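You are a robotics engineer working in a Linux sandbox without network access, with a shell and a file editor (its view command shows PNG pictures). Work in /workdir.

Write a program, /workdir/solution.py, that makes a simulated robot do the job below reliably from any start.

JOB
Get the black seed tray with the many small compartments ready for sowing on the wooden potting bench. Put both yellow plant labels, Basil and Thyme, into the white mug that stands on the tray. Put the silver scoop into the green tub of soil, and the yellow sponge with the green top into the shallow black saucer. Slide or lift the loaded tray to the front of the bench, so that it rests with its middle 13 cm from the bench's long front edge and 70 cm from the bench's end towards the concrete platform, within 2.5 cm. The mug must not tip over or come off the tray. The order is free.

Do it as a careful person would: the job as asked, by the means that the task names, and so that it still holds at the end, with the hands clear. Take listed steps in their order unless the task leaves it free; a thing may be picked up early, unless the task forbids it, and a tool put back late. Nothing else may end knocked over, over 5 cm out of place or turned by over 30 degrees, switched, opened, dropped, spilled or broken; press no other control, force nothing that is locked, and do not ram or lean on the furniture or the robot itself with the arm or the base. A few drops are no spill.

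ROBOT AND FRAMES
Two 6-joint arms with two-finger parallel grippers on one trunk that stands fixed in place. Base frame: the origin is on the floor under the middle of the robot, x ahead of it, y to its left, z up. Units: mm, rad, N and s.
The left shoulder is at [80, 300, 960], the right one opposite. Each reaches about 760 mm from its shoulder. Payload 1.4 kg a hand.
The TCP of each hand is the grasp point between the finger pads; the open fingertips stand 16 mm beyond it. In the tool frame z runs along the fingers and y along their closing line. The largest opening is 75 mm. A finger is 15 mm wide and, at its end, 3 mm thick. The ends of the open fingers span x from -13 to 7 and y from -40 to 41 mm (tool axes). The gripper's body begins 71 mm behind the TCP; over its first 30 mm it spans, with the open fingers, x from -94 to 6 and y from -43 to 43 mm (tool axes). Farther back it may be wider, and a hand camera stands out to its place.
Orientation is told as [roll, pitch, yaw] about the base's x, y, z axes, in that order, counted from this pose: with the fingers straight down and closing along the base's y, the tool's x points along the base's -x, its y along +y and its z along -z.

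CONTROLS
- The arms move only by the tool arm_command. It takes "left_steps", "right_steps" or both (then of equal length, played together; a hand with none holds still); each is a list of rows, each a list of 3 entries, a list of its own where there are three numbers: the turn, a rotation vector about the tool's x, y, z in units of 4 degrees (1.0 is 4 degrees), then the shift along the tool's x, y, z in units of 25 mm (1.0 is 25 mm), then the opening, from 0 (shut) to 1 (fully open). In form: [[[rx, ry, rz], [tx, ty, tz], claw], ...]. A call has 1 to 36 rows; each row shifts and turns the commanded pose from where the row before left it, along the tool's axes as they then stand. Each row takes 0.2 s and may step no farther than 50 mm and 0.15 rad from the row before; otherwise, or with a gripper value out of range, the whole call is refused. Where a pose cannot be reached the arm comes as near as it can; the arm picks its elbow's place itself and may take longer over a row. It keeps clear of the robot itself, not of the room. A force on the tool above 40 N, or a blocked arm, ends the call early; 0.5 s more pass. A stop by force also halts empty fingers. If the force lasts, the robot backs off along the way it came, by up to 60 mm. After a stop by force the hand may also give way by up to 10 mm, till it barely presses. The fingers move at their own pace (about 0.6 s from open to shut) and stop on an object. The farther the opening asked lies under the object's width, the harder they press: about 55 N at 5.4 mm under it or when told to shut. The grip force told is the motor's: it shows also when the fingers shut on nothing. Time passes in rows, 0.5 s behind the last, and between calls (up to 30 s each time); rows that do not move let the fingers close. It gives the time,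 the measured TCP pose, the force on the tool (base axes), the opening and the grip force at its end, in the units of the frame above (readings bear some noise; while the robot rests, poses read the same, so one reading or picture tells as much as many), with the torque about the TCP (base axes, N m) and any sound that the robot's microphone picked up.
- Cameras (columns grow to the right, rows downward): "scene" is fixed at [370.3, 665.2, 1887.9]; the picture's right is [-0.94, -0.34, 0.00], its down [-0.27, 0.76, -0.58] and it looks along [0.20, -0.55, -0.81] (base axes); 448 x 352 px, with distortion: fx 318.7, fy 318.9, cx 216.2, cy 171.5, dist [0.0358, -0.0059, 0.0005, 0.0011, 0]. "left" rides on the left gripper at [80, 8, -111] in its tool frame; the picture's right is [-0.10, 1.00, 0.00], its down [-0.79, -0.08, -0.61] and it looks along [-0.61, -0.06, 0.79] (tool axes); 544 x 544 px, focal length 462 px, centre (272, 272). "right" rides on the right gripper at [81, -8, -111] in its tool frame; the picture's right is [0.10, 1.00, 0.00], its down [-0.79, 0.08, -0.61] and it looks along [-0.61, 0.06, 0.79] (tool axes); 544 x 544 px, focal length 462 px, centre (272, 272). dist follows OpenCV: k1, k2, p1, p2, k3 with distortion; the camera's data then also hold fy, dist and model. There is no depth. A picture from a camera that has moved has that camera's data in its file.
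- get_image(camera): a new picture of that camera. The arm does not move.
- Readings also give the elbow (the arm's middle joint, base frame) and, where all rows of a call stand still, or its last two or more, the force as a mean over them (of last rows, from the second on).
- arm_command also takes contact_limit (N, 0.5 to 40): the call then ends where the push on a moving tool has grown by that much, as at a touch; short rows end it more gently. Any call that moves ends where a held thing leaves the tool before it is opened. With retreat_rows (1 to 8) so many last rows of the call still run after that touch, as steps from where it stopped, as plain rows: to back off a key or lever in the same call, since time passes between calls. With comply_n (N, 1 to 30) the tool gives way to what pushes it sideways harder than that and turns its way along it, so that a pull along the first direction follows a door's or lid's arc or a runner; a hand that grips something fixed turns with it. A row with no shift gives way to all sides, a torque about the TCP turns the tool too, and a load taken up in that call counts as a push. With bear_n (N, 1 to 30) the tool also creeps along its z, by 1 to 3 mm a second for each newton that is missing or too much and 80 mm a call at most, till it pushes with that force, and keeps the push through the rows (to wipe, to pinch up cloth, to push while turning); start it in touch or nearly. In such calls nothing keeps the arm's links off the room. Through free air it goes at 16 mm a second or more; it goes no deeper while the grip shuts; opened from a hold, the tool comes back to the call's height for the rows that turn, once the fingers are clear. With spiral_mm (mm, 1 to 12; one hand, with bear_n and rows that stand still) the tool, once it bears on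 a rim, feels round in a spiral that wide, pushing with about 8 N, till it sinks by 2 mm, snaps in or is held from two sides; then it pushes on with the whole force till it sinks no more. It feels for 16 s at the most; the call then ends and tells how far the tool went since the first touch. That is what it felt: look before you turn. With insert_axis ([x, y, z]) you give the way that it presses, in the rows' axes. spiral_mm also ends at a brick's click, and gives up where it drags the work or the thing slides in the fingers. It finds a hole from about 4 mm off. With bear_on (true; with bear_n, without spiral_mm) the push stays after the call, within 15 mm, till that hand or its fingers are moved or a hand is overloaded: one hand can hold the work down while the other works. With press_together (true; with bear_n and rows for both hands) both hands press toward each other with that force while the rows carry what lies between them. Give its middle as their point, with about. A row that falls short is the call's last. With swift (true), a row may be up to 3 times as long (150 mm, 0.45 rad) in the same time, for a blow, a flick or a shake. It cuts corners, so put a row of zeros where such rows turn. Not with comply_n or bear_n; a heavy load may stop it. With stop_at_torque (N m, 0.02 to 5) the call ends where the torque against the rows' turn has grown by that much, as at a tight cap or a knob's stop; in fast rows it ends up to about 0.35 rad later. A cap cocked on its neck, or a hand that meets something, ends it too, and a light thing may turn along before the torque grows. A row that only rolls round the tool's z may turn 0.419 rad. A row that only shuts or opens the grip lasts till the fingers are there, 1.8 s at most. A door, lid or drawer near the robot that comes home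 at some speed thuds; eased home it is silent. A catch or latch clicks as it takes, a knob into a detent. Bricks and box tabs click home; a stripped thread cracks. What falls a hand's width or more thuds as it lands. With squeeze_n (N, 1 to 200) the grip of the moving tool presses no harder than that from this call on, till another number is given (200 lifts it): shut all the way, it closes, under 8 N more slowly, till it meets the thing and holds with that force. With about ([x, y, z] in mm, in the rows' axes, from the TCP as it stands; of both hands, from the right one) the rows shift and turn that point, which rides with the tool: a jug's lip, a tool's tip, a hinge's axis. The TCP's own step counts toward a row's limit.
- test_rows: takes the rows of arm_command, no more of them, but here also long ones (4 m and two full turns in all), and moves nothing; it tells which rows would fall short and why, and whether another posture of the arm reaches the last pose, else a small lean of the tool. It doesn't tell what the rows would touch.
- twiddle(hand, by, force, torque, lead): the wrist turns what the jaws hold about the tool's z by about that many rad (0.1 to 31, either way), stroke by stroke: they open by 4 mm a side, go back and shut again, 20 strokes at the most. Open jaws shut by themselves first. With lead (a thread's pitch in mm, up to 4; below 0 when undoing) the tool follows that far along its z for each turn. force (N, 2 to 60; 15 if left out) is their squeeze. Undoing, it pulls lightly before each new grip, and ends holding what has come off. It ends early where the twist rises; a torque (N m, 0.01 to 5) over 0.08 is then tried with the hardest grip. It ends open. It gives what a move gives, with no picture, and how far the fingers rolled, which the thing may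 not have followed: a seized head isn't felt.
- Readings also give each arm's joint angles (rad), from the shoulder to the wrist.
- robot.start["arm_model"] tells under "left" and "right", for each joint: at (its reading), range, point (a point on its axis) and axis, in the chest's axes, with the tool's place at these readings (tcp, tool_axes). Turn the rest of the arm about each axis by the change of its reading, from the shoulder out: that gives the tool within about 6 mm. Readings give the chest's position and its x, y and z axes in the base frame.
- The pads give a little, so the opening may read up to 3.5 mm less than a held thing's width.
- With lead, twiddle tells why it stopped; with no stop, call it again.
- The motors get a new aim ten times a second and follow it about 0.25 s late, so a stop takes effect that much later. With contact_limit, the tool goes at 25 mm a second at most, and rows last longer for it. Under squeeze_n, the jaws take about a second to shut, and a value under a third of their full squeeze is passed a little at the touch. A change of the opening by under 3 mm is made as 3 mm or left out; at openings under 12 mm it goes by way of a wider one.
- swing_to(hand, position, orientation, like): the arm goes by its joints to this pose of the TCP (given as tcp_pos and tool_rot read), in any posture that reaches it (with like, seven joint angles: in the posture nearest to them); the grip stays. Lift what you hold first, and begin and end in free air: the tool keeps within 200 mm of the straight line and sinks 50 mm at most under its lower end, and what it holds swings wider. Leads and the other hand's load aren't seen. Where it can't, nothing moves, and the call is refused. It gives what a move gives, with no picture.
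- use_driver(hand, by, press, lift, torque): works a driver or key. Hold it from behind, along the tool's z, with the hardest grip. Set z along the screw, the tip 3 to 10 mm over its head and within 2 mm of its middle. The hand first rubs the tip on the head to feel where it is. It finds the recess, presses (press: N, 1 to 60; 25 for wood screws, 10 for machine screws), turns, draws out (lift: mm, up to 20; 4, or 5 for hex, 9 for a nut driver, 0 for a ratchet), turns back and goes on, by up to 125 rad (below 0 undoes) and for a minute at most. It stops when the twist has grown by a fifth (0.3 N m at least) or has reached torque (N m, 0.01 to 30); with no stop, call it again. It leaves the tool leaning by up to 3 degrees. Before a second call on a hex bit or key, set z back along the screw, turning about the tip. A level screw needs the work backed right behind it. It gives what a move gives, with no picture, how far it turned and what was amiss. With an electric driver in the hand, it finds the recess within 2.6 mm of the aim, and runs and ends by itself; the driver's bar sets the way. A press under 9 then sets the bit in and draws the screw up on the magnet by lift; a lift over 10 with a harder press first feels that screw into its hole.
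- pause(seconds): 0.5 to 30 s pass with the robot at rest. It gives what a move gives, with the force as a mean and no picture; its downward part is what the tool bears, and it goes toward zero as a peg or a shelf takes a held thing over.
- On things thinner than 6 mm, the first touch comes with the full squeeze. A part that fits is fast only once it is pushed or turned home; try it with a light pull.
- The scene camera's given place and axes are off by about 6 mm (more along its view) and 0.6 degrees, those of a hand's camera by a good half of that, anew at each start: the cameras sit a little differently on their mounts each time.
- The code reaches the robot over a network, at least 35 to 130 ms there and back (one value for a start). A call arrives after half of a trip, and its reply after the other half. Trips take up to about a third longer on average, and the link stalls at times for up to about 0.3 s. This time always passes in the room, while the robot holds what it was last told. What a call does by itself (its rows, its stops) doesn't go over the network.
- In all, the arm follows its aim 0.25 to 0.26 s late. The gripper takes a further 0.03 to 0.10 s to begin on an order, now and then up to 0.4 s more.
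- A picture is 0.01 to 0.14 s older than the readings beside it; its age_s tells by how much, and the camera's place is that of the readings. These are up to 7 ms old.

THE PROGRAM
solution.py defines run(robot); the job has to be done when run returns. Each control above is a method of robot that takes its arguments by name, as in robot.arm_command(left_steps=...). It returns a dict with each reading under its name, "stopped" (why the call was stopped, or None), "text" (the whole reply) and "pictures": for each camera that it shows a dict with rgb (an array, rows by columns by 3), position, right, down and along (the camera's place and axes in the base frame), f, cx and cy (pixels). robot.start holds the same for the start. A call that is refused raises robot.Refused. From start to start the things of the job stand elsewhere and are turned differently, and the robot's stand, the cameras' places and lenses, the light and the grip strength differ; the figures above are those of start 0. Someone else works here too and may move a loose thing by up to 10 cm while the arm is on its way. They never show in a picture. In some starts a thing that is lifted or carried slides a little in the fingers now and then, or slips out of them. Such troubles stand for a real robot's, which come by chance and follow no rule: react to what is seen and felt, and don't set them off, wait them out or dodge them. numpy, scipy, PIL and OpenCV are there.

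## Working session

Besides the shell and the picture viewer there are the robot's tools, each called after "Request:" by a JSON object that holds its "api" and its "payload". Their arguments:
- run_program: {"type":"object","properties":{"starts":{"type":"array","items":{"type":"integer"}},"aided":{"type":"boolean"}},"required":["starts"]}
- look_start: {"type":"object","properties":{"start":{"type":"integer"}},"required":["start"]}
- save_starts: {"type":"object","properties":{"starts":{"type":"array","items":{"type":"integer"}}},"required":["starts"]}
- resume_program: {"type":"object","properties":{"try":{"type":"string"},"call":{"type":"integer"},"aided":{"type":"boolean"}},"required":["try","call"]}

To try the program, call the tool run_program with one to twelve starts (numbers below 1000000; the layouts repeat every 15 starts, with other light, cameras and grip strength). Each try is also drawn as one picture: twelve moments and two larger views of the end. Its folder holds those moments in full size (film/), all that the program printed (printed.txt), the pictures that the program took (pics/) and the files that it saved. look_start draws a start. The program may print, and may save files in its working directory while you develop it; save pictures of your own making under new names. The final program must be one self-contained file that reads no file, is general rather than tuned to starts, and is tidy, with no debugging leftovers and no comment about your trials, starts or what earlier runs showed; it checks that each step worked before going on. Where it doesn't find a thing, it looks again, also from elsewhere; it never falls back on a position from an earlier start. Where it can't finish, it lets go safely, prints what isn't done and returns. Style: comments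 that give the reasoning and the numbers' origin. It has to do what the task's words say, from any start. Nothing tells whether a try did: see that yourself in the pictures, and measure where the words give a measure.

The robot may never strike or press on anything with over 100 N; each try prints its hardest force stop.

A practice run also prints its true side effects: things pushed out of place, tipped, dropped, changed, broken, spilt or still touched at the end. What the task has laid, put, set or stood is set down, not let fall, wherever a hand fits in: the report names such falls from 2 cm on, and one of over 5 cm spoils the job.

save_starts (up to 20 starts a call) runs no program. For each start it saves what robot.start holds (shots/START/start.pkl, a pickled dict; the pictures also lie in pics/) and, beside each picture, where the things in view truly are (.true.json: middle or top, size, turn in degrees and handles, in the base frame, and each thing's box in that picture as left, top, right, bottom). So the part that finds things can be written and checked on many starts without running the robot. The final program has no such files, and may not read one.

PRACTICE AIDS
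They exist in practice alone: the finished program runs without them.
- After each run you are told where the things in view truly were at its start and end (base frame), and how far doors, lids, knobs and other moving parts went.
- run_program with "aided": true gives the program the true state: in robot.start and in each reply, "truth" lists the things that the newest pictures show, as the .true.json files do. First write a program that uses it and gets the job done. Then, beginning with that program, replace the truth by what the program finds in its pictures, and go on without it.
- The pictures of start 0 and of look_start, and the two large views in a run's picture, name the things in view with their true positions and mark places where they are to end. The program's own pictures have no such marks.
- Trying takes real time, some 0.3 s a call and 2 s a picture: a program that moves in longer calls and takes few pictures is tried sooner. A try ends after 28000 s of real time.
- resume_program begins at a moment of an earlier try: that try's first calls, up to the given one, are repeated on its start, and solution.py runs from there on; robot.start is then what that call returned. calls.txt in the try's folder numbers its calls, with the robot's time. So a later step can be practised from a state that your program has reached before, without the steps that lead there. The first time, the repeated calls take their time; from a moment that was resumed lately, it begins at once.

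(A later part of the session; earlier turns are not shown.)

```bash
cd /workdir/dev; wc -l src/*.py dbg.py build.py; cat build.py; cat dbg.py; cat src/a_geometry.py src/b_survey.py
```

```text
  120 src/a_geometry.py
  346 src/b_survey.py
  188 src/c_things.py
  261 src/d_hand.py
  260 src/e_find.py
   86 src/f_plan.py
  459 src/g_job.py
   55 dbg.py
    7 build.py
 1782 total
import sys,glob,os
here=os.path.dirname(os.path.abspath(__file__))
src=''.join(open(f).read() for f in sorted(glob.glob(here+'/src/*.py')))
open(here+'/sol.py','w').write(src)
if len(sys.argv)>1:
    extra='' if sys.argv[1]=='final' else ''.join('\n\n'+open(here+'/'+f).read() for f in sys.argv[1:])
    open(here+'/../solution.py','w').write(src+extra)
import pickle, os, time, builtins
DBG = open('debug.txt', 'w', buffering=1)
def dprint(*a): builtins.print(*a, file=DBG)
np.set_printoptions(suppress=True, linewidth=200, precision=1)
class Spy:
    def __init__(s, robot):
        s.r = robot; s.start = robot.start; s.log = [('start', {}, robot.start)]; s.Refused = robot.Refused; s.truth = {}
        s.note(robot.start)
    def note(s, r):
        if r.get('truth'):
            t = r['truth']; t = t['things'] if isinstance(t, dict) else t
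            d = {}
            for x in t: d.setdefault(x['name'], []).append(x)
            s.truth.update(d)
    def __getattr__(s, name):
        f = getattr(s.r, name)
        def call(**kw):
            r = f(**kw); s.log.append((name, kw, r)); s.note(r); return r
        return call
    def save(s): pickle.dump(s.log, open('log.pkl', 'wb'))
def state(h, tag=''):
    r = h.reply; p, R = h.pose(); s = h.side
    dprint(tag, 't', r['time_s'], 'true', p, 'read-aim', h.reading()[0] - h.aim[0], np.degrees(rot_vector(h.reading()[1] @ h.aim[1].T)), 'roll %.1f' % np.degrees(np.arcsin(R[2, 1])), 'F', r[s + '_contact_force'], 'open', r[s + '_opening'], r[s + '_grip_force'], r['stopped'], [v for k, v in r.items() if 'reach' in k or 'sound' in k])
def jmove(h, p, R):
    q0, _ = joints(h.side, *h.aim); q1, sl = joints(h.side, *h.to_reading(np.array(p, float), R))
    if sl < 0: print('UNREACHABLE', p, sl); return False
    n = int(np.abs(q1 - q0).max() / 0.05) + 1
    path = []; last = h.aim
    for k in range(1, n + 1):
        x = skeleton(h.side, q0 + (q1 - q0) * k / n)[2]; path += straight(last, x, 35); last = x
    h.follow(path, 1); return True
def labels(spy): return [(x['centre'], x['yaw'], x['tilt'], x['foot_top_z']) for x in spy.truth['plant label']]
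def note(*a): dprint(*[round(x,2) if isinstance(x,float) else x for x in a])
def check(job, tag, hand, vessel):
    spy = job.left.robot
    if not spy.truth: return
    vn, tn = {Mug: ('enamel mug', 'plant label'), Saucer: ('black pot saucer', 'sponge'), Tub: ('green soil tub', 'soil scoop')}[vessel]
    m = at(spy.truth[vn][0]['centre'], 880) - [16 * (vessel is Mug), 0, 0]
    dprint(' ', tag, 'truth', [(np.array(x['centre']) - m, x.get('tilt'), x.get('foot_top_z')) for x in spy.truth[tn]], 'believed', None if hand.held is None else hand.held.frame(hand.pose())[0] - at(job.things[vessel].xy, 880))
main = run
def run(robot):
    spy = Spy(robot)
    try: main(spy)
    finally: spy.save()
SEEN = []
_seen_again, _look = Job.seen_again, Hand.look
def _look2(self, *a):
    v = _look(self, *a); self.last_view = v; return v
def _seen2(self, hand, kind, *a):
    old = self.things[kind]; under = [l.pose for l in self.under]; r = _seen_again(self, hand, kind, *a); v = hand.last_view
    SEEN.append(dict(kind=kind.__name__, pose=old.pose, under=under, c=v.c, R=v.R, f=v.f, centre=v.centre, rgb=v.rgb, free=v.free, ok=r is not None))
    pickle.dump(SEEN, open('seen.pkl', 'wb')); return r
Hand.look, Job.seen_again = _look2, _seen2

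def print(*a): builtins.print(*a); dprint(*a)
"""Get the seed tray ready for sowing.

The arms' readings are off by degrees, so the hand cameras are located on the bench's wood grain
instead (Survey), and everything is found and handled in that frame. Lengths are in mm.
"""
import collections
import itertools
from typing import NamedTuple

import cv2
import numpy as np
from scipy.spatial.distance import cdist
from scipy.spatial.transform import Rotation

BENCH_Z, BOARD = 880.0, 48.0         # height and thickness of the bench top, as measured
UP = np.array([0.0, 0.0, 1.0])


class Failed(Exception):
    """A step could not be done."""


# ---------------------------------------------------------------- rotations and kinematics

FINGERS_DOWN = np.diag([-1.0, 1.0, -1.0])


def rot(vector):
    return Rotation.from_rotvec(vector).as_matrix()


def rot_vector(matrix):
    return Rotation.from_matrix(matrix).as_rotvec()


def turn(axis, angle):
    """Rotation by an angle (rad) about axis 0, 1 or 2."""
    i, j = (axis + 1) % 3, (axis + 2) % 3
    matrix = np.eye(3)
    matrix[i, i] = matrix[j, j] = np.cos(angle)
    matrix[j, i] = np.sin(angle)
    matrix[i, j] = -matrix[j, i]
    return matrix


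def skew(v):
    """Cross-product matrix of a vector, or of each of several."""
    return np.cross(np.eye(3), np.asarray(v)[..., None, :])


def attitude(yaw, tilt, spin=0.0):
    """Tool axes (degrees): fingers swung by tilt from straight down towards the heading yaw,
    then spun about themselves. Without spin they close level, and the camera trails behind."""
    yaw, tilt, spin = np.radians([yaw, tilt, spin])
    return turn(2, yaw) @ turn(1, -tilt) @ FINGERS_DOWN @ turn(2, spin)


def heading(yaw):
    return np.array([np.cos(np.radians(yaw)), np.sin(np.radians(yaw)), 0.0])


def bearing(vector):
    return float(np.degrees(np.arctan2(vector[1], vector[0])))


def wrap(degrees, period=360.0):
    return (degrees + period / 2) % period - period / 2


def at(xy, z):
    return np.array([xy[0], xy[1], z], float)


# Link lengths and joint ranges, from robot.start["arm_model"]. The joints are: swivel, shoulder,
# elbow, wrist pitch, wrist yaw, roll; the elbow is straight at a reading of ELBOW_BEND.
SWIVEL = {"left": np.array([60.0, 300.0, 960.0]), "right": np.array([60.0, -300.0, 960.0])}
SHOULDER_AHEAD, UPPER_ARM, FOREARM, WRIST_LINK, ELBOW_BEND = 20.0, 264.0, 252.2, 73.8, 0.2403
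WRIST = np.array([-44.1, 0.0, -166.7])       # where the yaw and roll axes meet, tool axes
JOINT_LOW = np.array([-2.5, -1.536, 0.24, -1.536, -1.536, -2.059])
JOINT_HIGH = np.array([2.5, 2.059, 3.054, 1.536, 1.536, 2.059])


def skeleton(side, q):
    """A point on each joint's axis, the axes, and the tool's pose."""
    plane = turn(2, q[0])
    upper, fore, link = q[1], q[1] + q[2] - ELBOW_BEND, q[1] + q[2] + q[3]
    points = [SWIVEL[side]]
    for length, angle in ((SHOULDER_AHEAD, np.pi / 2), (UPPER_ARM, upper), (FOREARM, fore),
                          (WRIST_LINK, link), (0.0, 0.0)):
        points.append(points[-1] + length * plane @ [np.sin(angle), 0.0, np.cos(angle)])
    pitched = plane @ turn(1, link)
    R = pitched @ turn(0, q[4]) @ turn(2, q[5])
    axes = [UP, plane[:, 1], plane[:, 1], plane[:, 1], pitched[:, 0], R[:, 2]]
    return np.array(points), np.array(axes), (points[-1] - R @ WRIST, R)


def joints(side, p, R):
    """Joint angles for a tool pose, and how far (rad) they stay inside their ranges.
    That slack is negative for a pose out of reach."""
    w = p + R @ WRIST - SWIVEL[side]
    swivel = np.arctan2(w[1], w[0])
    M = turn(2, -swivel) @ R
    link = np.arctan2(M[0, 2], M[2, 2]) % (2 * np.pi)
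    ahead = np.hypot(w[0], w[1]) - SHOULDER_AHEAD - WRIST_LINK * np.sin(link)
    above = w[2] - WRIST_LINK * np.cos(link)
    cosine = (ahead ** 2 + above ** 2 - UPPER_ARM ** 2 - FOREARM ** 2) / (2 * UPPER_ARM * FOREARM)
    bend = np.arccos(np.clip(cosine, -1, 0.985))
    upper = np.arctan2(ahead, above) - np.arctan2(FOREARM * np.sin(bend),
                                                  UPPER_ARM + FOREARM * np.cos(bend))
    q = np.array([swivel, upper, bend + ELBOW_BEND, link - upper - bend - ELBOW_BEND,
                  np.arcsin(np.clip(-M[1, 2], -1, 1)), np.arctan2(M[1, 0], M[1, 1])])
    slack = np.minimum(q - JOINT_LOW, JOINT_HIGH - q)
    slack[2] = min(JOINT_HIGH[2] - q[2], 1.5 * (1 - cosine))    # 0.1 is 9 mm short of a straight elbow
    return q, float(slack.min())


def within_reach(side, pose):
    """The pose itself, or the nearest one that the arm can take."""
    q = joints(side, *pose)[0]
    return skeleton(side, np.clip(q, JOINT_LOW + 0.01, JOINT_HIGH - 0.01))[2]


# ---------------------------------------------------------------- pictures

def blur(image, sigma):
    return cv2.GaussianBlur(np.asarray(image, np.float32), (0, 0), sigma)


def ramp(value, low, high):
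    """0 at low, 1 at high, straight between them."""
    return np.clip((value - low) / (high - low), 0, 1).astype(np.float32)


def disc(radius):
    return cv2.getStructuringElement(cv2.MORPH_ELLIPSE, (2 * radius + 1, 2 * radius + 1))


class Grid:
    """A level raster: columns run along x, rows along y."""

    def __init__(self, centre, half, step):
        half = np.broadcast_to(half, 2)
        self.origin, self.step = np.asarray(centre, float)[:2] - half, step
        self.size = tuple(int(n) for n in np.ceil(2 * half / step))

    def points(self, z):
        column, row = np.meshgrid(np.arange(self.size[0]), np.arange(self.size[1]))
        xy = self.to_world(np.stack([column, row], -1))
        return np.dstack([xy, np.full(column.shape, float(z))])

    def to_world(self, cell):
        return self.origin + np.asarray(cell) * self.step

    def to_cell(self, xy):
        return (np.asarray(xy)[..., :2] - self.origin) / self.step


class Camera:
    """A pinhole at c, with axes R (columns: right, down, along)."""

    def __init__(self, c, R, f, centre):
        self.c, self.R, self.f, self.centre = c, R, f, centre

    def project(self, points):
        """Pixels of points; those beside or behind the camera land far outside the picture."""
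        local = (np.asarray(points, float) - self.c) @ self.R
        depth = np.maximum(local[..., 2:], np.abs(local[..., :2]).max(-1, keepdims=True) / 4 + 1e-3)
        return local[..., :2] / depth * self.f + self.centre

    def rays(self, pixels):
        """Directions in the camera's axes."""
        xy = (np.asarray(pixels, float) - self.centre) / self.f
        return np.concatenate([xy, np.ones_like(xy[..., :1])], -1)

    def on_level(self, pixels, z):
        d = self.rays(pixels) @ self.R.T
        return self.c + d * ((z - self.c[2]) / np.minimum(d[..., 2:], -1e-3))

    def sample(self, image, points):
        """An image of this view, read at an array (rows x columns) of points; 0 outside."""
        pixels = self.project(points).astype(np.float32)
        return cv2.remap(image, pixels[..., 0], pixels[..., 1], cv2.INTER_LINEAR)


# ---------------------------------------------------------------- locating the hands on the wood grain

# The hand cameras' axes in the tool frame and the pixels near which the open fingertips show,
# from the robot's description. TIP is the point of a finger that stands highest in the picture.
MOUNT_AXES = {side: Rotation.from_matrix([[0.098 * s, -0.787, -0.610], [0.995, 0.077 * s, 0.060 * s],
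                                          [0.0, -0.612, 0.790]]).as_matrix()
              for side, s in (("left", -1), ("right", 1))}
MOUNT_PLACE = {"left": np.array([80.3, 7.8, -111.1]), "right": np.array([80.3, -7.8, -111.1])}
TIP = np.array([7.0, 38.75, 12.0])
# Outline of what an open gripper hides, as seen by the right camera; the left one's is its mirror.
GRIPPER_OUTLINE = np.array([(0, 320), (95, 250), (132, 178), (166, 178), (168, 270), (150, 412),
                            (280, 420), (282, 475), (372, 482), (370, 250), (384, 198), (418, 198),
                            (460, 268), (544, 335), (544, 544), (0, 544)])


class View(Camera):
    """A hand camera's picture, with the arm's reading and the grain's features."""

    def __init__(self, picture, side, reading, opening):
        axes = np.array([picture["right"], picture["down"], picture["along"]], float).T
        super().__init__(np.array(picture["position"], float), axes, picture["f"],
                         np.array([picture["cx"], picture["cy"]]) - 0.5)      # pixel centres are whole
        self.rgb = np.asarray(picture["rgb"])
        self.side, self.reading, self.opening = side, reading, opening
        self.located = False
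        hidden = np.zeros(self.rgb.shape[:2], np.uint8)
        for closed in (0.0, 0.5, 1.0):       # the fingers move inward by 1.65 px for each mm shut
            outline = GRIPPER_OUTLINE.astype(float)
            inward = np.where(outline[:, 0] < 290, 1, -1) * (outline[:, 0] % 544 > 0)
            outline[:, 0] += inward * closed * (75 - opening) * 1.65
            cv2.fillPoly(hidden, [outline.astype(np.int32)], 1)
        self.free = 1 - (hidden if side == "right" else hidden[:, ::-1])

    def hide(self, balls):
        """Leaves out the pixels behind balls (x, y, z, radius), such as those round the other arm."""
        self.free = self.free.copy()
        depths = (balls[:, :3] - self.c) @ self.R[:, 2]
        for pixel, depth, radius in zip(self.project(balls[:, :3]), depths, balls[:, 3]):
            if depth > radius:
                cv2.circle(self.free, tuple(int(n) for n in pixel), int(self.f * radius / depth), 0, -1)

    def sort_colours(self):
        """How much each pixel (0 to 255) is of each colour. Exposure and tint vary even within
        a picture, so most colours are judged against the wood round about."""
        r, g, b = blur(self.rgb, 0.8).transpose(2, 0, 1)
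        pixels = np.dstack(np.meshgrid(np.arange(544), np.arange(544)))
        seed = (self.free > 0) & (self.on_level(pixels, BENCH_Z)[..., 0] > 430)
        seed &= (r > g - 3) & (g < b + 62) & (g < 1.9 * b) & (r > 0.55 * np.percentile(r, 97))

        def round_about(value, where, usual):
            small = cv2.resize(np.dstack([value * where, where]).astype(np.float32), (68, 68),
                               interpolation=cv2.INTER_AREA)
            usual = small.sum((0, 1)) + np.float32([usual, 1])
            field = cv2.resize(blur(small, 5) + 0.02 * usual / usual[1], (544, 544))
            return field[..., 0] / field[..., 1]

        tinted = seed & (r > b + 18)
        washed_out = seed & (g > 248)        # in the lamp's glare the wood is all but white
        light, chroma = r / round_about(r, tinted, 200), (r - b) / round_about(r - b, tinted, 65)
        green = ramp((g - np.maximum(r, b)) / (g + 15), 0.04, 0.11)
        blue = ramp((b - np.maximum(r, g)) / (b + 15), 0.08, 0.18)
        yellow = ramp(g - b - round_about(g - b, tinted | washed_out, 35), 13, 31) * (1 - green)
        # Yellow in the shade differs from wood only by its depth of colour and its hue.
        depth, hue = (g - b) / (g + 5), (g - b) / np.maximum(r - b, 10)
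        ochre = (ramp(depth - round_about(depth, tinted, 0.25), 0.1, 0.2)
                 * ramp(hue - round_about(hue, tinted, 0.5), 0.02, 0.07))
        sponge = np.maximum(green + yellow, ochre)
        plain = (1 - sponge) * (1 - blue)
        black = plain * ramp(light, 0.85, 0.65) * ramp(chroma, 0.45, 0.28)
        silver = plain * ramp(light, 0.45, 0.6) * ramp(chroma / np.minimum(light, 1), 0.75, 0.5)
        wood = plain * ramp(light, 0.4, 0.5) * ramp(chroma, 0.25, 0.42)
        # The mug's rim is a thin dark line that is bluer than what lies on either side.
        ridge = cv2.morphologyEx(np.log((b + 12) / (np.maximum(r, g) + 12)), cv2.MORPH_TOPHAT, disc(7))
        rim = ramp(ridge, 0.05, 0.3) * ramp(g / (cv2.dilate(g, disc(5)) + 1), 0.95, 0.8)
        # The tray's ribs are lighter than the cells between them.
        ribs = ramp(cv2.morphologyEx(np.log(g + 12), cv2.MORPH_TOPHAT, disc(12)), 0.05, 0.4)
        shares = dict(green=green, blue=blue, yellow=yellow, black=black, silver=silver, wood=wood,
                      sponge=sponge, metal=np.minimum(silver + black, 1), rim=rim,
                      ribs=ribs * ramp(light, 1.0, 0.8))
        self.likeness = {name: (255 * share * self.free).astype(np.uint8) for name, share in shares.items()}

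    def find_grain(self, front):
        """SIFT features of the wood, taken from above so that they match across viewpoints.
        Wood that shows before x = front may be the bench's apron or shelf, and is left out."""
        self.pixels, self.descriptors = np.zeros((0, 2)), None
        wood = (self.likeness["wood"] > 127).astype(np.float32)
        wood = cv2.erode(cv2.morphologyEx(wood, cv2.MORPH_CLOSE, disc(3)) * self.free, disc(4))
        row, column = np.nonzero(wood[::8, ::8])
        ground = self.on_level(np.c_[column, row] * 8, BENCH_Z)
        ground = ground[self.resolves(ground) & (ground[:, 0] > front)]
        if len(ground) < 60:
            return
        low, high = ground.min(0)[:2] - 10, ground.max(0)[:2] + 10
        grid = Grid((low + high) / 2, (high - low) / 2, 0.7)
        points = grid.points(BENCH_Z)
        mask = (self.sample(wood, points) > 0.99) & self.resolves(points) & (points[..., 0] > front)
        mask = mask.astype(np.float32)
        grey = self.sample(np.log(self.rgb[..., 1:].mean(2, dtype=np.float32) + 10), points)

        def smooth(image, sigma):
            return blur(image * mask, sigma) / (blur(mask, sigma) + 1e-6)

        detail = (smooth(grey, 1) - smooth(grey, 8)) * mask
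        detail /= np.sqrt(smooth(detail ** 2, 16) + 1e-5)
        image = np.clip(128 + 40 * detail, 0, 255).astype(np.uint8)
        sift = cv2.SIFT_create(3000, contrastThreshold=0.02)
        found = sift.detect(image, cv2.erode(mask, disc(3)).astype(np.uint8))
        keys = list({key.pt: key for key in found}.values())
        for key in keys:
            key.angle = 0.0          # all pictures are turned alike, so the features need not be
        if keys:
            keys, self.descriptors = sift.compute(image, keys)
            xy = grid.to_world([key.pt for key in keys])
            self.pixels = self.project(np.c_[xy, np.full(len(xy), BENCH_Z)])

    def resolves(self, points):
        """Whether the grain shows there: a pixel is at most 2.2 mm long on the bench."""
        squared = ((points - self.c) ** 2).sum(-1)
        return squared < 2.2 * self.f * max(self.c[2] - BENCH_Z, 1)


class Survey:
    """Finds the true poses of all hand pictures together, and with them each arm's errors.

    Two pictures of the same grain must agree on the bench's plane, and each pose must agree with
    its reading plus a smooth error, which is linear in the terms of error_terms()."""

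    # Expected sizes: joint offsets, turns of the hand alone (rad), shifts (mm), sag with reach.
    TERM_SIZE = np.r_[[0.012] * 6, [0.02, 0.06, 0.06, 0.06], [0.01] * 3, [5.0] * 9, [0.01] * 3]
    POSE_NOISE = np.r_[[1.2] * 3, [0.004] * 3]       # play in the joints, mm and rad
    PIXEL_NOISE = 1.0

    def __init__(self):
        self.views, self.pairs = [], []
        self.mount = dict(MOUNT_PLACE)
        self.front = 500.0               # till the bench's front edge is known
        self.anchors = []
        self.error = {side: np.zeros(len(self.TERM_SIZE)) for side in SWIVEL}

    @staticmethod
    def error_terms(side, p, R):
        """Columns: shift and turn of the tool for a unit of each source of error."""
        points, axes, _ = skeleton(side, joints(side, p, R)[0])
        twist = np.hstack([np.cross(axes, p - points), axes]).T
        link = np.array([axes[4], axes[3], np.cross(axes[4], axes[3])]).T
        turns = np.hstack([axes[[0, 3, 4, 5]].T, R])
        shifts = np.hstack([np.eye(3), link, R])
        load = np.linalg.norm((points[-1] + p)[:2] / 2 - points[1:4, :2], axis=1) / 400
        return np.hstack([twist, np.vstack([0 * turns, turns]), np.vstack([shifts, 0 * shifts]),
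                          twist[:, 1:4] * load])

    def to_true(self, side, p, R):
        e = self.error_terms(side, p, R) @ self.error[side]
        return p + e[:3], rot(e[3:]) @ R

    def to_reading(self, side, p, R):
        guess = p, R
        for _ in range(3):
            e = self.error_terms(side, *guess) @ self.error[side]
            guess = p - e[:3], rot(-e[3:]) @ R
        return guess

    def tool_of(self, view):
        R = view.R @ MOUNT_AXES[view.side].T
        return view.c - R @ self.mount[view.side], R

    def add(self, view, hidden):
        p, R = self.to_true(view.side, *view.reading)
        view.c, view.R = p + R @ self.mount[view.side], R @ MOUNT_AXES[view.side]
        view.hide(hidden)
        view.terms = self.error_terms(view.side, *view.reading)
        view.sort_colours()
        view.find_grain(self.front)
        if len(view.pixels) >= 30:
            ground = view.on_level(view.pixels, BENCH_Z)
            shared = [(other.sample(other.free, ground[None])[0] * other.resolves(ground)).sum()
                      if len(other.pixels) >= 30 else 0 for other in self.views]
            for index in np.argsort(shared)[::-1][:5]:
                if shared[index] > 30:
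                    self.match(view, ground, index)
        self.views.append(view)
        self.solve()
        while self.pairs:            # a pair that no poses can reconcile was matched wrongly
            misfit = [np.median(np.abs(self.transfer(self.views[i], self.views[j], *points)[1]))
                      for i, j, *points in self.pairs]
            if max(misfit) < 0.55:
                break
            del self.pairs[int(np.argmax(misfit))]
            self.solve()

    def match(self, view, ground, index):
        other = self.views[index]
        theirs = other.on_level(other.pixels, BENCH_Z)
        near = cdist(ground, theirs) < 70                       # 6 degrees twice over, at 300 mm
        found = cv2.BFMatcher().knnMatch(view.descriptors, other.descriptors, 2, near.astype(np.uint8))
        pairs = np.array([(best[0].queryIdx, best[0].trainIdx) for best in found
                          if len(best) == 2 and best[0].distance < 0.8 * best[1].distance], int)
        if len(pairs) < 18:
            return
        inliers = cv2.findHomography(ground[pairs[:, 0], :2], theirs[pairs[:, 1], :2], cv2.RANSAC, 1.2)[1]
        pairs = pairs[inliers[:, 0] > 0]
        if len(pairs) >= 18:
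            pairs = pairs[np.linspace(0, len(pairs) - 1, min(len(pairs), 80)).astype(int)]
            self.pairs.append((len(self.views), index, view.rays(view.pixels[pairs[:, 0]]),
                               other.pixels[pairs[:, 1]]))
            view.located = other.located = True

    def solve(self):
        """Gauss-Newton over six numbers for each picture and the errors of both arms."""
        count, terms = 6 * len(self.views), len(self.TERM_SIZE)
        slots = {side: count + terms * k + np.arange(terms) for k, side in enumerate(SWIVEL)}
        for _ in range(12):
            H, g = np.zeros((count + 2 * terms,) * 2), np.zeros(count + 2 * terms)

            def fold_in(columns, J, residual):
                H[np.ix_(columns, columns)] += J.T @ J
                g[columns] += J.T @ residual

            for side in SWIVEL:
                fold_in(slots[side], np.diag(1 / self.TERM_SIZE), self.error[side] / self.TERM_SIZE)
            for k, view in enumerate(self.views):
                p, R = self.tool_of(view)
                residual = np.r_[p - view.reading[0], rot_vector(R @ view.reading[1].T)]
                residual = (residual - view.terms @ self.error[view.side]) / self.POSE_NOISE
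                J = np.hstack([np.eye(6), -view.terms])
                J[:3, 3:6] = -skew(p - view.c)
                trust = (1 + (residual ** 2).mean() / 4) ** -0.5
                fold_in(np.r_[6 * k:6 * k + 6, slots[view.side]],
                        trust * J / self.POSE_NOISE[:, None], trust * residual)
            for k, place in enumerate(self.anchors):
                fold_in(np.r_[6 * k:6 * k + 2], np.eye(2), self.views[k].c[:2] - place)
            for i, j, rays, pixels in self.pairs:
                fold_in(np.r_[6 * i:6 * i + 6, 6 * j:6 * j + 6],
                        *self.transfer(self.views[i], self.views[j], rays, pixels))
            step = -np.linalg.solve(H, g)
            for view, change in zip(self.views, step[:count].reshape(-1, 6)):
                view.c, view.R = view.c + change[:3], rot(change[3:]) @ view.R
            for side in SWIVEL:
                self.error[side] = self.error[side] + step[slots[side]]
            if np.abs(step[:count]).max() < 0.05:
                break

    def transfer(self, a, b, rays, pixels):
        """Jacobian and residual of grain points carried from picture a over the bench into b."""
        d = rays @ a.R.T
        lever = d * ((BENCH_Z - a.c[2]) / d[:, 2:])
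        seen = a.c + lever - b.c
        local = seen @ b.R
        xy = local[:, :2] / local[:, 2:]
        residual = xy * b.f + b.centre - pixels
        to_pixel = np.concatenate([np.broadcast_to(np.eye(2), (len(d), 2, 2)), -xy[:, :, None]], 2)
        to_pixel = to_pixel @ b.R.T * (b.f / local[:, 2])[:, None, None]
        on_plane = to_pixel @ (np.eye(3) - (d / d[:, 2:])[:, :, None] * UP)
        J = np.concatenate([on_plane, -on_plane @ skew(lever), -to_pixel, to_pixel @ skew(seen)], 2)
        # A far pixel of a spreads over several near ones of b; stray matches are weighed down.
        noise = self.PIXEL_NOISE * np.maximum(1, np.linalg.norm(lever, axis=1) / local[:, 2])
        weight = 1 / np.sqrt(noise ** 2 + (residual ** 2).sum(1))
        return (J * weight[:, None, None]).reshape(-1, 12), (residual * weight[:, None]).ravel()

    def anchor(self):
        """Keeps the frame from drifting along the bench as more pictures come in."""
        self.anchors = [view.c[:2].copy() for view in self.views]

    def calibrate_mount(self, side):
        """The camera sits some mm off its given place; the open fingertips show by how much."""
        views = [view for view in self.views if view.side == side and view.opening > 74]
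        brightest = np.max([view.rgb[..., 0] for view in views], 0).astype(np.float32)
        rays = []
        for sign in (-1, 1):
            local = (TIP * [1, sign, 1] - MOUNT_PLACE[side]) @ MOUNT_AXES[side]
            u, v = (local[:2] / local[2] * views[0].f + views[0].centre).astype(int)
            window = brightest[v - 35:v + 45, u - 35:u + 35]
            finger = window < (np.median(window[:10]) + np.percentile(window[-15:], 15)) / 2
            _, labels, stats, _ = cv2.connectedComponentsWithStats(finger.astype(np.uint8))
            row, column = np.nonzero(labels == 1 + np.argmax(stats[1:, cv2.CC_STAT_AREA]))
            pixel = [u - 35 + column[row < row.min() + 6].mean(), v - 35 + row.min()]
            rays.append(MOUNT_AXES[side] @ views[0].rays(pixel))
        depths = np.linalg.lstsq(np.c_[-rays[0], rays[1]], [0, 2 * TIP[1], 0], rcond=None)[0]
        place = TIP * [1, 0, 1] - (depths[0] * rays[0] + depths[1] * rays[1]) / 2
        if np.linalg.norm(place - MOUNT_PLACE[side]) < 14:      # four times the usual error
            self.mount[side] = place
            self.solve()
```

```bash
cd /workdir/dev; cat src/c_things.py src/d_hand.py
```

```text
# ---------------------------------------------------------------- the things and their shapes

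def outline(half_u, half_v, corner, z, middle=0.0):
    """Points round a level rounded rectangle."""
    angle = np.radians(np.add.outer([0, 90, 180, 270], np.linspace(0, 90, 7)).ravel())
    u = middle + np.repeat([1, -1, -1, 1], 7) * (half_u - corner) + corner * np.cos(angle)
    v = np.repeat([1, 1, -1, -1], 7) * (half_v - corner) + corner * np.sin(angle)
    return np.c_[u, v, np.full(len(u), float(z))]


def slab(half_u, half_v, corner, low, high, middle=0.0, taper=0.0):
    foot = outline(half_u - taper, half_v - taper, max(corner - taper, 1), low, middle)
    return np.vstack([foot, outline(half_u, half_v, corner, high, middle)])


def sections(*rows):
    """A body given by half-round or round cross-sections: place along it, radius, axis height, top."""
    angle = np.radians(np.arange(0, 360, 22.5))
    return np.vstack([np.c_[np.full(len(angle), u), radius * np.cos(angle),
                            np.minimum(axis + radius * np.sin(angle), top)]
                      for u, radius, axis, top in rows])


def outside_box(u, v, half_u, half_v, corner):
    """Signed distance from a rounded rectangle."""
    a, b = np.abs(u) - half_u + corner, np.abs(v) - half_v + corner
    return np.hypot(np.maximum(a, 0), np.maximum(b, 0)) + np.minimum(np.maximum(a, b), 0) - corner


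class Thing:
    """Something that stands at a flat pose (x, y, yaw in degrees) on the level z.

    colour: what it shows as; parts: the convex bodies of that colour, in its own axes u, v, up;
    blocks: the room it takes, as (middle along u, half u, half v, corner radius, height);
    lines: a kind of line on it, and points along such lines, where these place it more finely;
    enough: the agreement() with the pictures from which it counts as seen;
    balls: (u, v, up, radius) round it, for when it is carried;
    period: the turn after which it looks the same (0 if it is round). Sizes are as measured."""
    period, level, lines = 360, BENCH_Z, None

    def __init__(self, pose, z=None, axes=None):
        self.pose = np.array(pose, float)
        self.z = self.level if z is None else z
        self.axes = turn(2, np.radians(self.yaw)) if axes is None else axes

    @classmethod
    def in_space(cls, frame):
        """One that need not stand level."""
        return cls(at(frame[0], bearing(frame[1][:, 0])), frame[0][2], frame[1])

    @property
    def xy(self):
        return self.pose[:2]

    @property
    def yaw(self):
        return self.pose[2]

    def frame(self):
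        return at(self.xy, self.z), self.axes

    def to_world(self, points):
        p, R = self.frame()
        return p + np.asarray(points, float) @ R.T

    def bodies(self):
        return [self.to_world(part) for part in self.parts]

    def outside(self, points, flat=False):
        """Distance of points from the thing (flat: from its ground plan); negative within."""
        p, R = self.frame()
        u, v, height = np.moveaxis((points - p) @ R, -1, 0)
        gaps = []
        for middle, half_u, half_v, corner, top in self.blocks:
            side, above = outside_box(u - middle, v, half_u, half_v, corner), height - top
            gaps.append(side if flat else np.where((side > 0) & (above > 0), np.hypot(side, above),
                                                   np.maximum(side, above)))
        return np.min(gaps, 0)


class Vessel(Thing):
    """Round and open at the top. hollow: the wall's radius at its floor and at its rim, and the
    heights of both."""
    period = 0

    def outside(self, points, flat=False):
        if flat:
            return super().outside(points, flat)
        foot, mouth, floor, rim = self.hollow
        radius, height = np.linalg.norm(points[..., :2] - self.xy, axis=-1), points[..., 2] - self.z
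        wall = np.array([mouth - foot, rim - floor])
        share = np.clip(((radius - foot) * wall[0] + (height - floor) * wall[1]) / (wall @ wall), 0, 1)
        from_wall = np.hypot(radius - foot - share * wall[0], height - floor - share * wall[1]) - 2
        return np.where(radius < foot, np.minimum(from_wall, height - floor), from_wall)


class Label(Thing):
    """It points from the stem's tip to the head."""
    name, colour, enough, still = "label", "yellow", 0.6, 0.75
    clear, press, squeeze, give, seat, top = 12, 10, 15, 4, 0, (28, 0, 2)
    blocks = [(34.75, 17.75, 31, 5, 2), (-12.5, 40, 5.5, 4, 2)]
    parts = [slab(half_u, half_v, corner, 0, top, middle) for middle, half_u, half_v, corner, top in blocks]
    balls = np.array([(u, v, 1, 2) for u in (19, 35, 51) for v in (-29, 0, 29)]
                     + [(u, 0, 1, 2) for u in (-51, -30, -5)])


class Sponge(Thing):
    name, colour, enough, still, period = "sponge", "sponge", 0.65, 0.55, 180
    clear, press, squeeze, give, seat, top = 35, 0, 8, 35, 5, (0, 0, 32)
    blocks = [(0, 45, 30, 3, 32)]
    parts = [slab(45, 30, 3, 0, 32)]
    balls = np.array([(u, v, z, 8) for u in (-39, -13, 13, 39) for v in (-24, -12, 0, 12, 24) for z in (8, 16, 25)])


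class Saucer(Vessel):
    name, colour, enough, still, hollow = "saucer", "black", 0.45, 0.5, (64, 75, 4, 23)
    blocks = [(0, 78, 78, 78, 25)]
    parts = [slab(77, 77, 77, 0, 25, taper=13)]


class Tub(Vessel):
    name, colour, enough, still, hollow = "tub", "green", 0.4, 0.4, (75, 94, 14, 90)
    blocks = [(0, 98, 98, 98, 92)]
    parts = [slab(97, 97, 97, 0, 91, taper=25)]


SCOOP_RISE = 0.147       # slope of the scoop's handle when it lies on the bench


class Scoop(Thing):
    """It points from the blade's tip to the handle."""
    name, colour, enough = "scoop", "silver", 0.3
    clear, press, squeeze, give, seat = 32, 0, 55, 8, 10
    blocks = [(-46, 63, 37, 15, 41), (60, 50, 14, 10, 39)]
    parts = [sections((-109, 10, 10, 6), (-95, 26, 26, 16), (-65, 35, 35, 32), (17, 37, 37, 41)),
             sections((17, 7, 19, 99), (85, 11, 28, 99), (103, 9, 30, 99), (109, 4, 30, 99))]
    balls = np.array([(-105, 0, 5, 5), (-92, 22, 13, 5), (-92, -22, 13, 5), (-60, 0, 20, 20), (0, 0, 20, 20)]
                     + [(u, v, 32, 8) for u in (-60, 10) for v in (-30, 30)]
                     + [(u, 0, 15.5 + SCOOP_RISE * u, 10) for u in range(30, 106, 10)])


class Handle(Thing):
    """From close by, the scoop's blade mirrors the wood, and only its handle can be made out."""
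    colour, still, parts = "metal", 0.2, Scoop.parts[1:]
    blade = np.array([(u, v, 22, 22) for u in (-100, -70, -40, -20, 0) for v in (-25, 0, 25)])


class Tray(Thing):
    name, colour, enough, still, period = "tray", "black", 0.35, 0.12, 180
    clear, press, squeeze, give = 24, 0, 12, 9
    blocks = [(0, 165, 110, 4, 50)]
    parts = [slab(164, 109, 4, 0, 49, taper=18)]
    ribs_u, ribs_v = np.arange(-3, 4) * 53.2, np.arange(-2, 3) * 52.5
    lines = "ribs", np.array([(u, v, 49.5) for u in ribs_u[1:-1] for v in np.arange(-105, 106, 3)]
                             + [(u, v, 49.5) for v in ribs_v[1:-1] for u in np.arange(-160, 161, 3)])


class Mug(Vessel):
    """It is found by its blue rim."""
    name, colour, enough, still, hollow, level = "mug", "rim", 0.15, 0.1, (41, 42, 3, 78), BENCH_Z + 50
    blocks = [(0, 45, 45, 45, 80)]
    parts = [np.array([at(43.2 * heading(angle), 78.5) for angle in range(0, 360, 4)])]
    lines = "rim", parts[0]


class Brush(Thing):
    """Not part of the job, but tall, and it lies next to the saucer."""
    name, colour, enough, period = "brush", "blue", 0.4, 180
    blocks = [(0, 145, 22, 10, 78)]
    parts = [slab(142, 11, 10, 50, 76)]


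class FullMug(Thing):
    """The room to leave round the mug for its handle and the labels in it."""
    level = Mug.level
    blocks = [(0, 60, 60, 60, 112), (0, 76, 76, 76, 75)]


class FullTub(Thing):
    """The room to leave round the tub for the scoop's handle."""
    blocks = [(0, 135, 135, 135, 145)]


class Backdrop(Thing):
    """The pots, bottle, jug and fan along the back of the bench, seen from the bench's corner."""
    blocks = [(480, 150, 1500, 1, 300)]


# ---------------------------------------------------------------- moving an arm
# A pose is a pair (place, axes).

def compose(a, b):
    return a[0] + a[1] @ b[0], a[1] @ b[1]


def inverse(a):
    return -a[1].T @ a[0], a[1].T


def shifted(pose, shift):
    return pose[0] + shift, pose[1]


def backed_off(pose, length):
    return shifted(pose, -length * pose[1][:, 2])


def between(a, b, share):
    return a[0] + (b[0] - a[0]) * share, a[1] @ rot(rot_vector(a[1].T @ b[1]) * share)


def distance(a, b):
    """Shift (mm) and turn (rad) between two poses."""
    return np.linalg.norm(a[0] - b[0]), np.linalg.norm(rot_vector(a[1].T @ b[1]))


def straight(a, b, step):
    shift, angle = distance(a, b)
    count = int(max(1, np.ceil(shift / step), np.ceil(angle * 280 / step)))
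    return [between(a, b, k / count) for k in range(1, count + 1)]


# Balls (x, y, z, radius; tool axes) that enclose the hand, measured from pictures of it.
# A finger's y counts from its pad.
FINGERTIP = np.array([(-6, 2, 13, 2.5), (4, 2, 13, 2.5)])
FINGER = np.array([(2, 4, -5, 5), (0, 8, -25, 7), (-3, 16, -50, 10), (-21, 4, -3, 4), (-37, 5, -20, 5),
                   (-52, 6, -37, 6), (-15, 14, -22, 6), (-25, 28, -50, 8)])
BODY = np.array([(x, y, -70, 17) for x in (-86, -48, -8) for y in (-35, 0, 35)]
                + [(-42, 0, z, 32) for z in (-110, -140, -170)] + [(-112, 0, -170, 42)]
                + [(85, 0, -117, 17), (50, 0, -120, 12), (15, 0, -120, 12)])


def hand_balls(opening, tips=True):
    finger = (np.vstack([FINGER, FINGERTIP]) if tips else FINGER) + [0, opening / 2, 0, 0]
    return np.vstack([BODY, finger, finger * [1, -1, 1, 1]])


def placed(balls, pose):
    return np.c_[pose[0] + balls[:, :3] @ pose[1].T, balls[:, 3]]


def room(pose, balls, obstacles, bench=True):
    """The narrowest gap between balls that ride on a pose and the bench or the obstacles."""
    points = placed(balls, pose)[:, :3]
    gaps = [thing.outside(points) for thing in obstacles] + [points[:, 2] - BENCH_Z] * bench
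    return float((np.array(gaps) - balls[:, 3]).min()) if gaps else np.inf


def tight(margin, least, ample):
    """A surcharge of up to 20 on a plan whose margin is not ample; infinite under the least."""
    return np.inf if margin < least else 20 * max(0.0, (ample - margin) / (ample - least))


def cheapest(options, *surcharges):
    """Of (cost, option) pairs, the lowest cost with surcharges, and its option (None if there is none)."""
    best = np.inf, None
    for cost, option in sorted(options, key=lambda item: item[0]):
        for surcharge in surcharges:
            if cost < best[0]:
                cost += surcharge(option)
        if cost < best[0]:
            best = cost, option
    return best


class Arm:
    """The balls round an arm and what it holds, with the tool at a pose."""

    def __init__(self, hand, pose):
        points = skeleton(hand.side, joints(hand.side, *pose)[0])[0]
        links = np.vstack([np.linspace(a, b, 7) for a, b in zip(points[1:4], points[2:5])])
        self.balls = np.vstack([np.c_[links, np.full(len(links), 42)], placed(hand.balls(), pose)])

    def outside(self, points):
        return (cdist(points, self.balls[:, :3]) - self.balls[:, 3]).min(1)

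    def gap(self, other):
        return (self.outside(other.balls[:, :3]) - other.balls[:, 3]).min()


class Grip(NamedTuple):
    """A way to hold a kind of thing."""
    kind: type
    pose: tuple          # of the tool, in the thing's axes
    opening: float       # to come with
    width: float         # that the fingers should then find

    def tool(self, frame):
        return compose(frame, self.pose)

    def frame(self, tool):
        return compose(tool, inverse(self.pose))

    def load(self):
        """The thing's balls in the tool's axes."""
        return placed(self.kind.balls, inverse(self.pose))


class Hand:
    """One arm. It takes true poses; aim is the pose commanded, in the terms of the arm's readings."""

    def __init__(self, robot, side):
        self.robot, self.side, self.survey = robot, side, Survey()
        self.reply = robot.start
        self.aim = self.reading()
        self.claw = 1.0
        self.bias = np.zeros(3)          # what the last picture showed beyond the survey's model
        self.held = None                 # the Grip on what it holds
        self.taken_at = None             # its pose when it took that

    def reading(self):
        R = Rotation.from_euler("xyz", self.reply[f"{self.side}_tool_rot"]).as_matrix()
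        return np.array(self.reply[f"{self.side}_tcp_pos"], float), R @ FINGERS_DOWN

    def to_true(self, pose):
        return shifted(self.survey.to_true(self.side, *pose), self.bias)

    def to_reading(self, pose):
        return self.survey.to_reading(self.side, *shifted(pose, -self.bias))

    def pose(self):
        return self.to_true(self.reading())

    @property
    def opening(self):
        return self.reply[f"{self.side}_opening"]

    def balls(self):
        own = hand_balls(self.opening)
        return own if self.held is None else np.vstack([own, self.held.load()])

    def strain(self, *poses):
        """The surcharge for poses that leave the joints little play for corrections."""
        if any(joints(self.side, *pose)[1] < -0.2 for pose in poses):     # a quick test for most
            return np.inf
        return tight(min(joints(self.side, *self.to_reading(pose))[1] for pose in poses), 0.05, 0.18)

    def follow(self, path, rest=0, **options):
        """Runs through poses as the arm reads them."""
        rows, (p, R) = [], self.aim
        for pose in path:
            next_p, next_R = within_reach(self.side, pose)
            rows.append([(np.degrees(rot_vector(R.T @ next_R)) / 4).tolist(),
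                         (R.T @ (next_p - p) / 25).tolist(), self.claw])
            p, R = next_p, next_R
        rows += [[[0, 0, 0], [0, 0, 0], self.claw]] * rest
        for first in range(0, len(rows), 36):
            try:
                self.reply = self.robot.arm_command(**{f"{self.side}_steps": rows[first:first + 36]}, **options)
            except self.robot.Refused as refusal:
                self.aim = self.reading()
                raise Failed(f"a move of the {self.side} arm was refused: {refusal}") from refusal
            if self.reply["stopped"] or any("out of reach" in key for key in self.reply):
                self.aim = self.reading()
                raise Failed(f"the {self.side} arm was stopped: {self.reply['stopped'] or 'out of reach'}")
        self.aim = p, R

    def move(self, pose, step=15, rest=1, **options):
        self.follow(straight(self.aim, self.to_reading(pose), step), rest, **options)

    def advance(self, pose, step=6, **options):
        """Moves on from where the tool is, keeping the lead that its aim has over it."""
        want, have = self.to_reading(pose), self.reading()
        aim = self.aim[0] + want[0] - have[0], want[1] @ have[1].T @ self.aim[1]
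        self.follow(straight(self.aim, aim, step), rest=2, **options)

    def settle(self, pose, within=2.0, tries=3):
        """Friction leaves the tool some mm off its aim: aim past the target by what is missing."""
        for _ in range(tries):
            shift, angle = distance(pose, self.pose())
            if shift < within and angle < within / 100:
                break
            self.advance(between(self.pose(), pose, 0.85))

    def relax(self):
        """Takes the lead out of the aim, so that the arm does not spring when it lets go."""
        self.follow(straight(self.aim, self.reading(), 8), rest=1)

    def astray(self):
        """After a stop, what the arm was last told is only guessed. An empty hand near the
        shoulder rests within 10 mm and a degree of its aim, unless that guess was wrong."""
        shift, angle = distance(self.aim, self.reading())
        return shift > 13 or angle > 0.03

    def level(self):
        """Pressing on the bench tips the wrist; this brings both fingertips back to one height."""
        for _ in range(3):
            p, R = self.pose()
            if abs(R[2, 1]) < 0.005:
                break
            axis = np.cross(UP, R[:, 1])
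            self.advance((p, rot(R[2, 1] * axis) @ R))

    def joint_path(self, stations, step):
        path, last = [], self.aim
        for a, b in zip(stations, stations[1:]):
            count = int(np.abs((b - a) * [1, 1, 1, 0.7, 0.7, 0.6]).max() * 600 / step) + 1
            for k in range(1, count + 1):
                pose = skeleton(self.side, a + (b - a) * k / count)[2]
                path += straight(last, pose, step)
                last = pose
        return path

    def travel(self, goal, obstacles, step=32):
        """Goes by the joints, over high poses if the direct way comes too close to something."""
        start, (end, slack) = joints(self.side, *self.aim)[0], joints(self.side, *self.to_reading(goal))
        if slack < 0:
            raise Failed("a pose is out of reach")
        start, balls = np.clip(start, JOINT_LOW + 0.01, JOINT_HIGH - 0.01), self.balls()
        enough = min(23, room(self.to_true(self.aim), balls, obstacles), room(goal, balls, obstacles)) - 3

        def inside(q):
            return np.clip(q, JOINT_LOW + 0.1, JOINT_HIGH - 0.1)

        def raised(q, pitch):    # the shoulder drawn back lifts the hand and brings it nearer
            return inside(q + [0, -pitch, 0, 0.4 * pitch, 0, 0])

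        def moved(q, up, back):
            way = up * UP - back * heading(np.degrees(q[0]))
            return inside(joints(self.side, *shifted(skeleton(self.side, q)[2], way))[0])

        routes = [[]]
        for pitch in (0.1, 0.2, 0.35, 0.5):
            routes += [[raised((start + end) / 2, pitch)], [raised(start, pitch), raised(end, pitch)]]
        ways = [(0, 0), (60, 0), (130, 0), (40, 70), (110, 110)]
        routes += [[moved(start, *out), moved(end, *back)] for out, back in itertools.product(ways, ways)]
        best = -np.inf, None
        for route in routes:
            path = self.joint_path([start, *route, end], step)
            gap = min(room(self.to_true(pose), balls, obstacles) for pose in path)
            best = max(best, (gap, path), key=lambda item: item[0])
            if gap >= enough:
                break
        if best[0] < min(enough, 6):
            raise Failed(f"the {self.side} arm has no free way")
        self.follow(best[1], rest=2)

    def grip(self, opening, rest=5, **options):
        self.claw = float(np.clip(opening / 75, 0, 1))
        self.follow([], rest, **options)

    def look(self, hidden=np.zeros((0, 4))):
        picture = self.robot.get_image(camera=self.side)["pictures"][self.side]
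        view = View(picture, self.side, self.reading(), self.opening)
        self.survey.add(view, hidden)
        self.bias = self.survey.tool_of(view)[0] - self.survey.to_true(self.side, *view.reading)[0]
        return view
```

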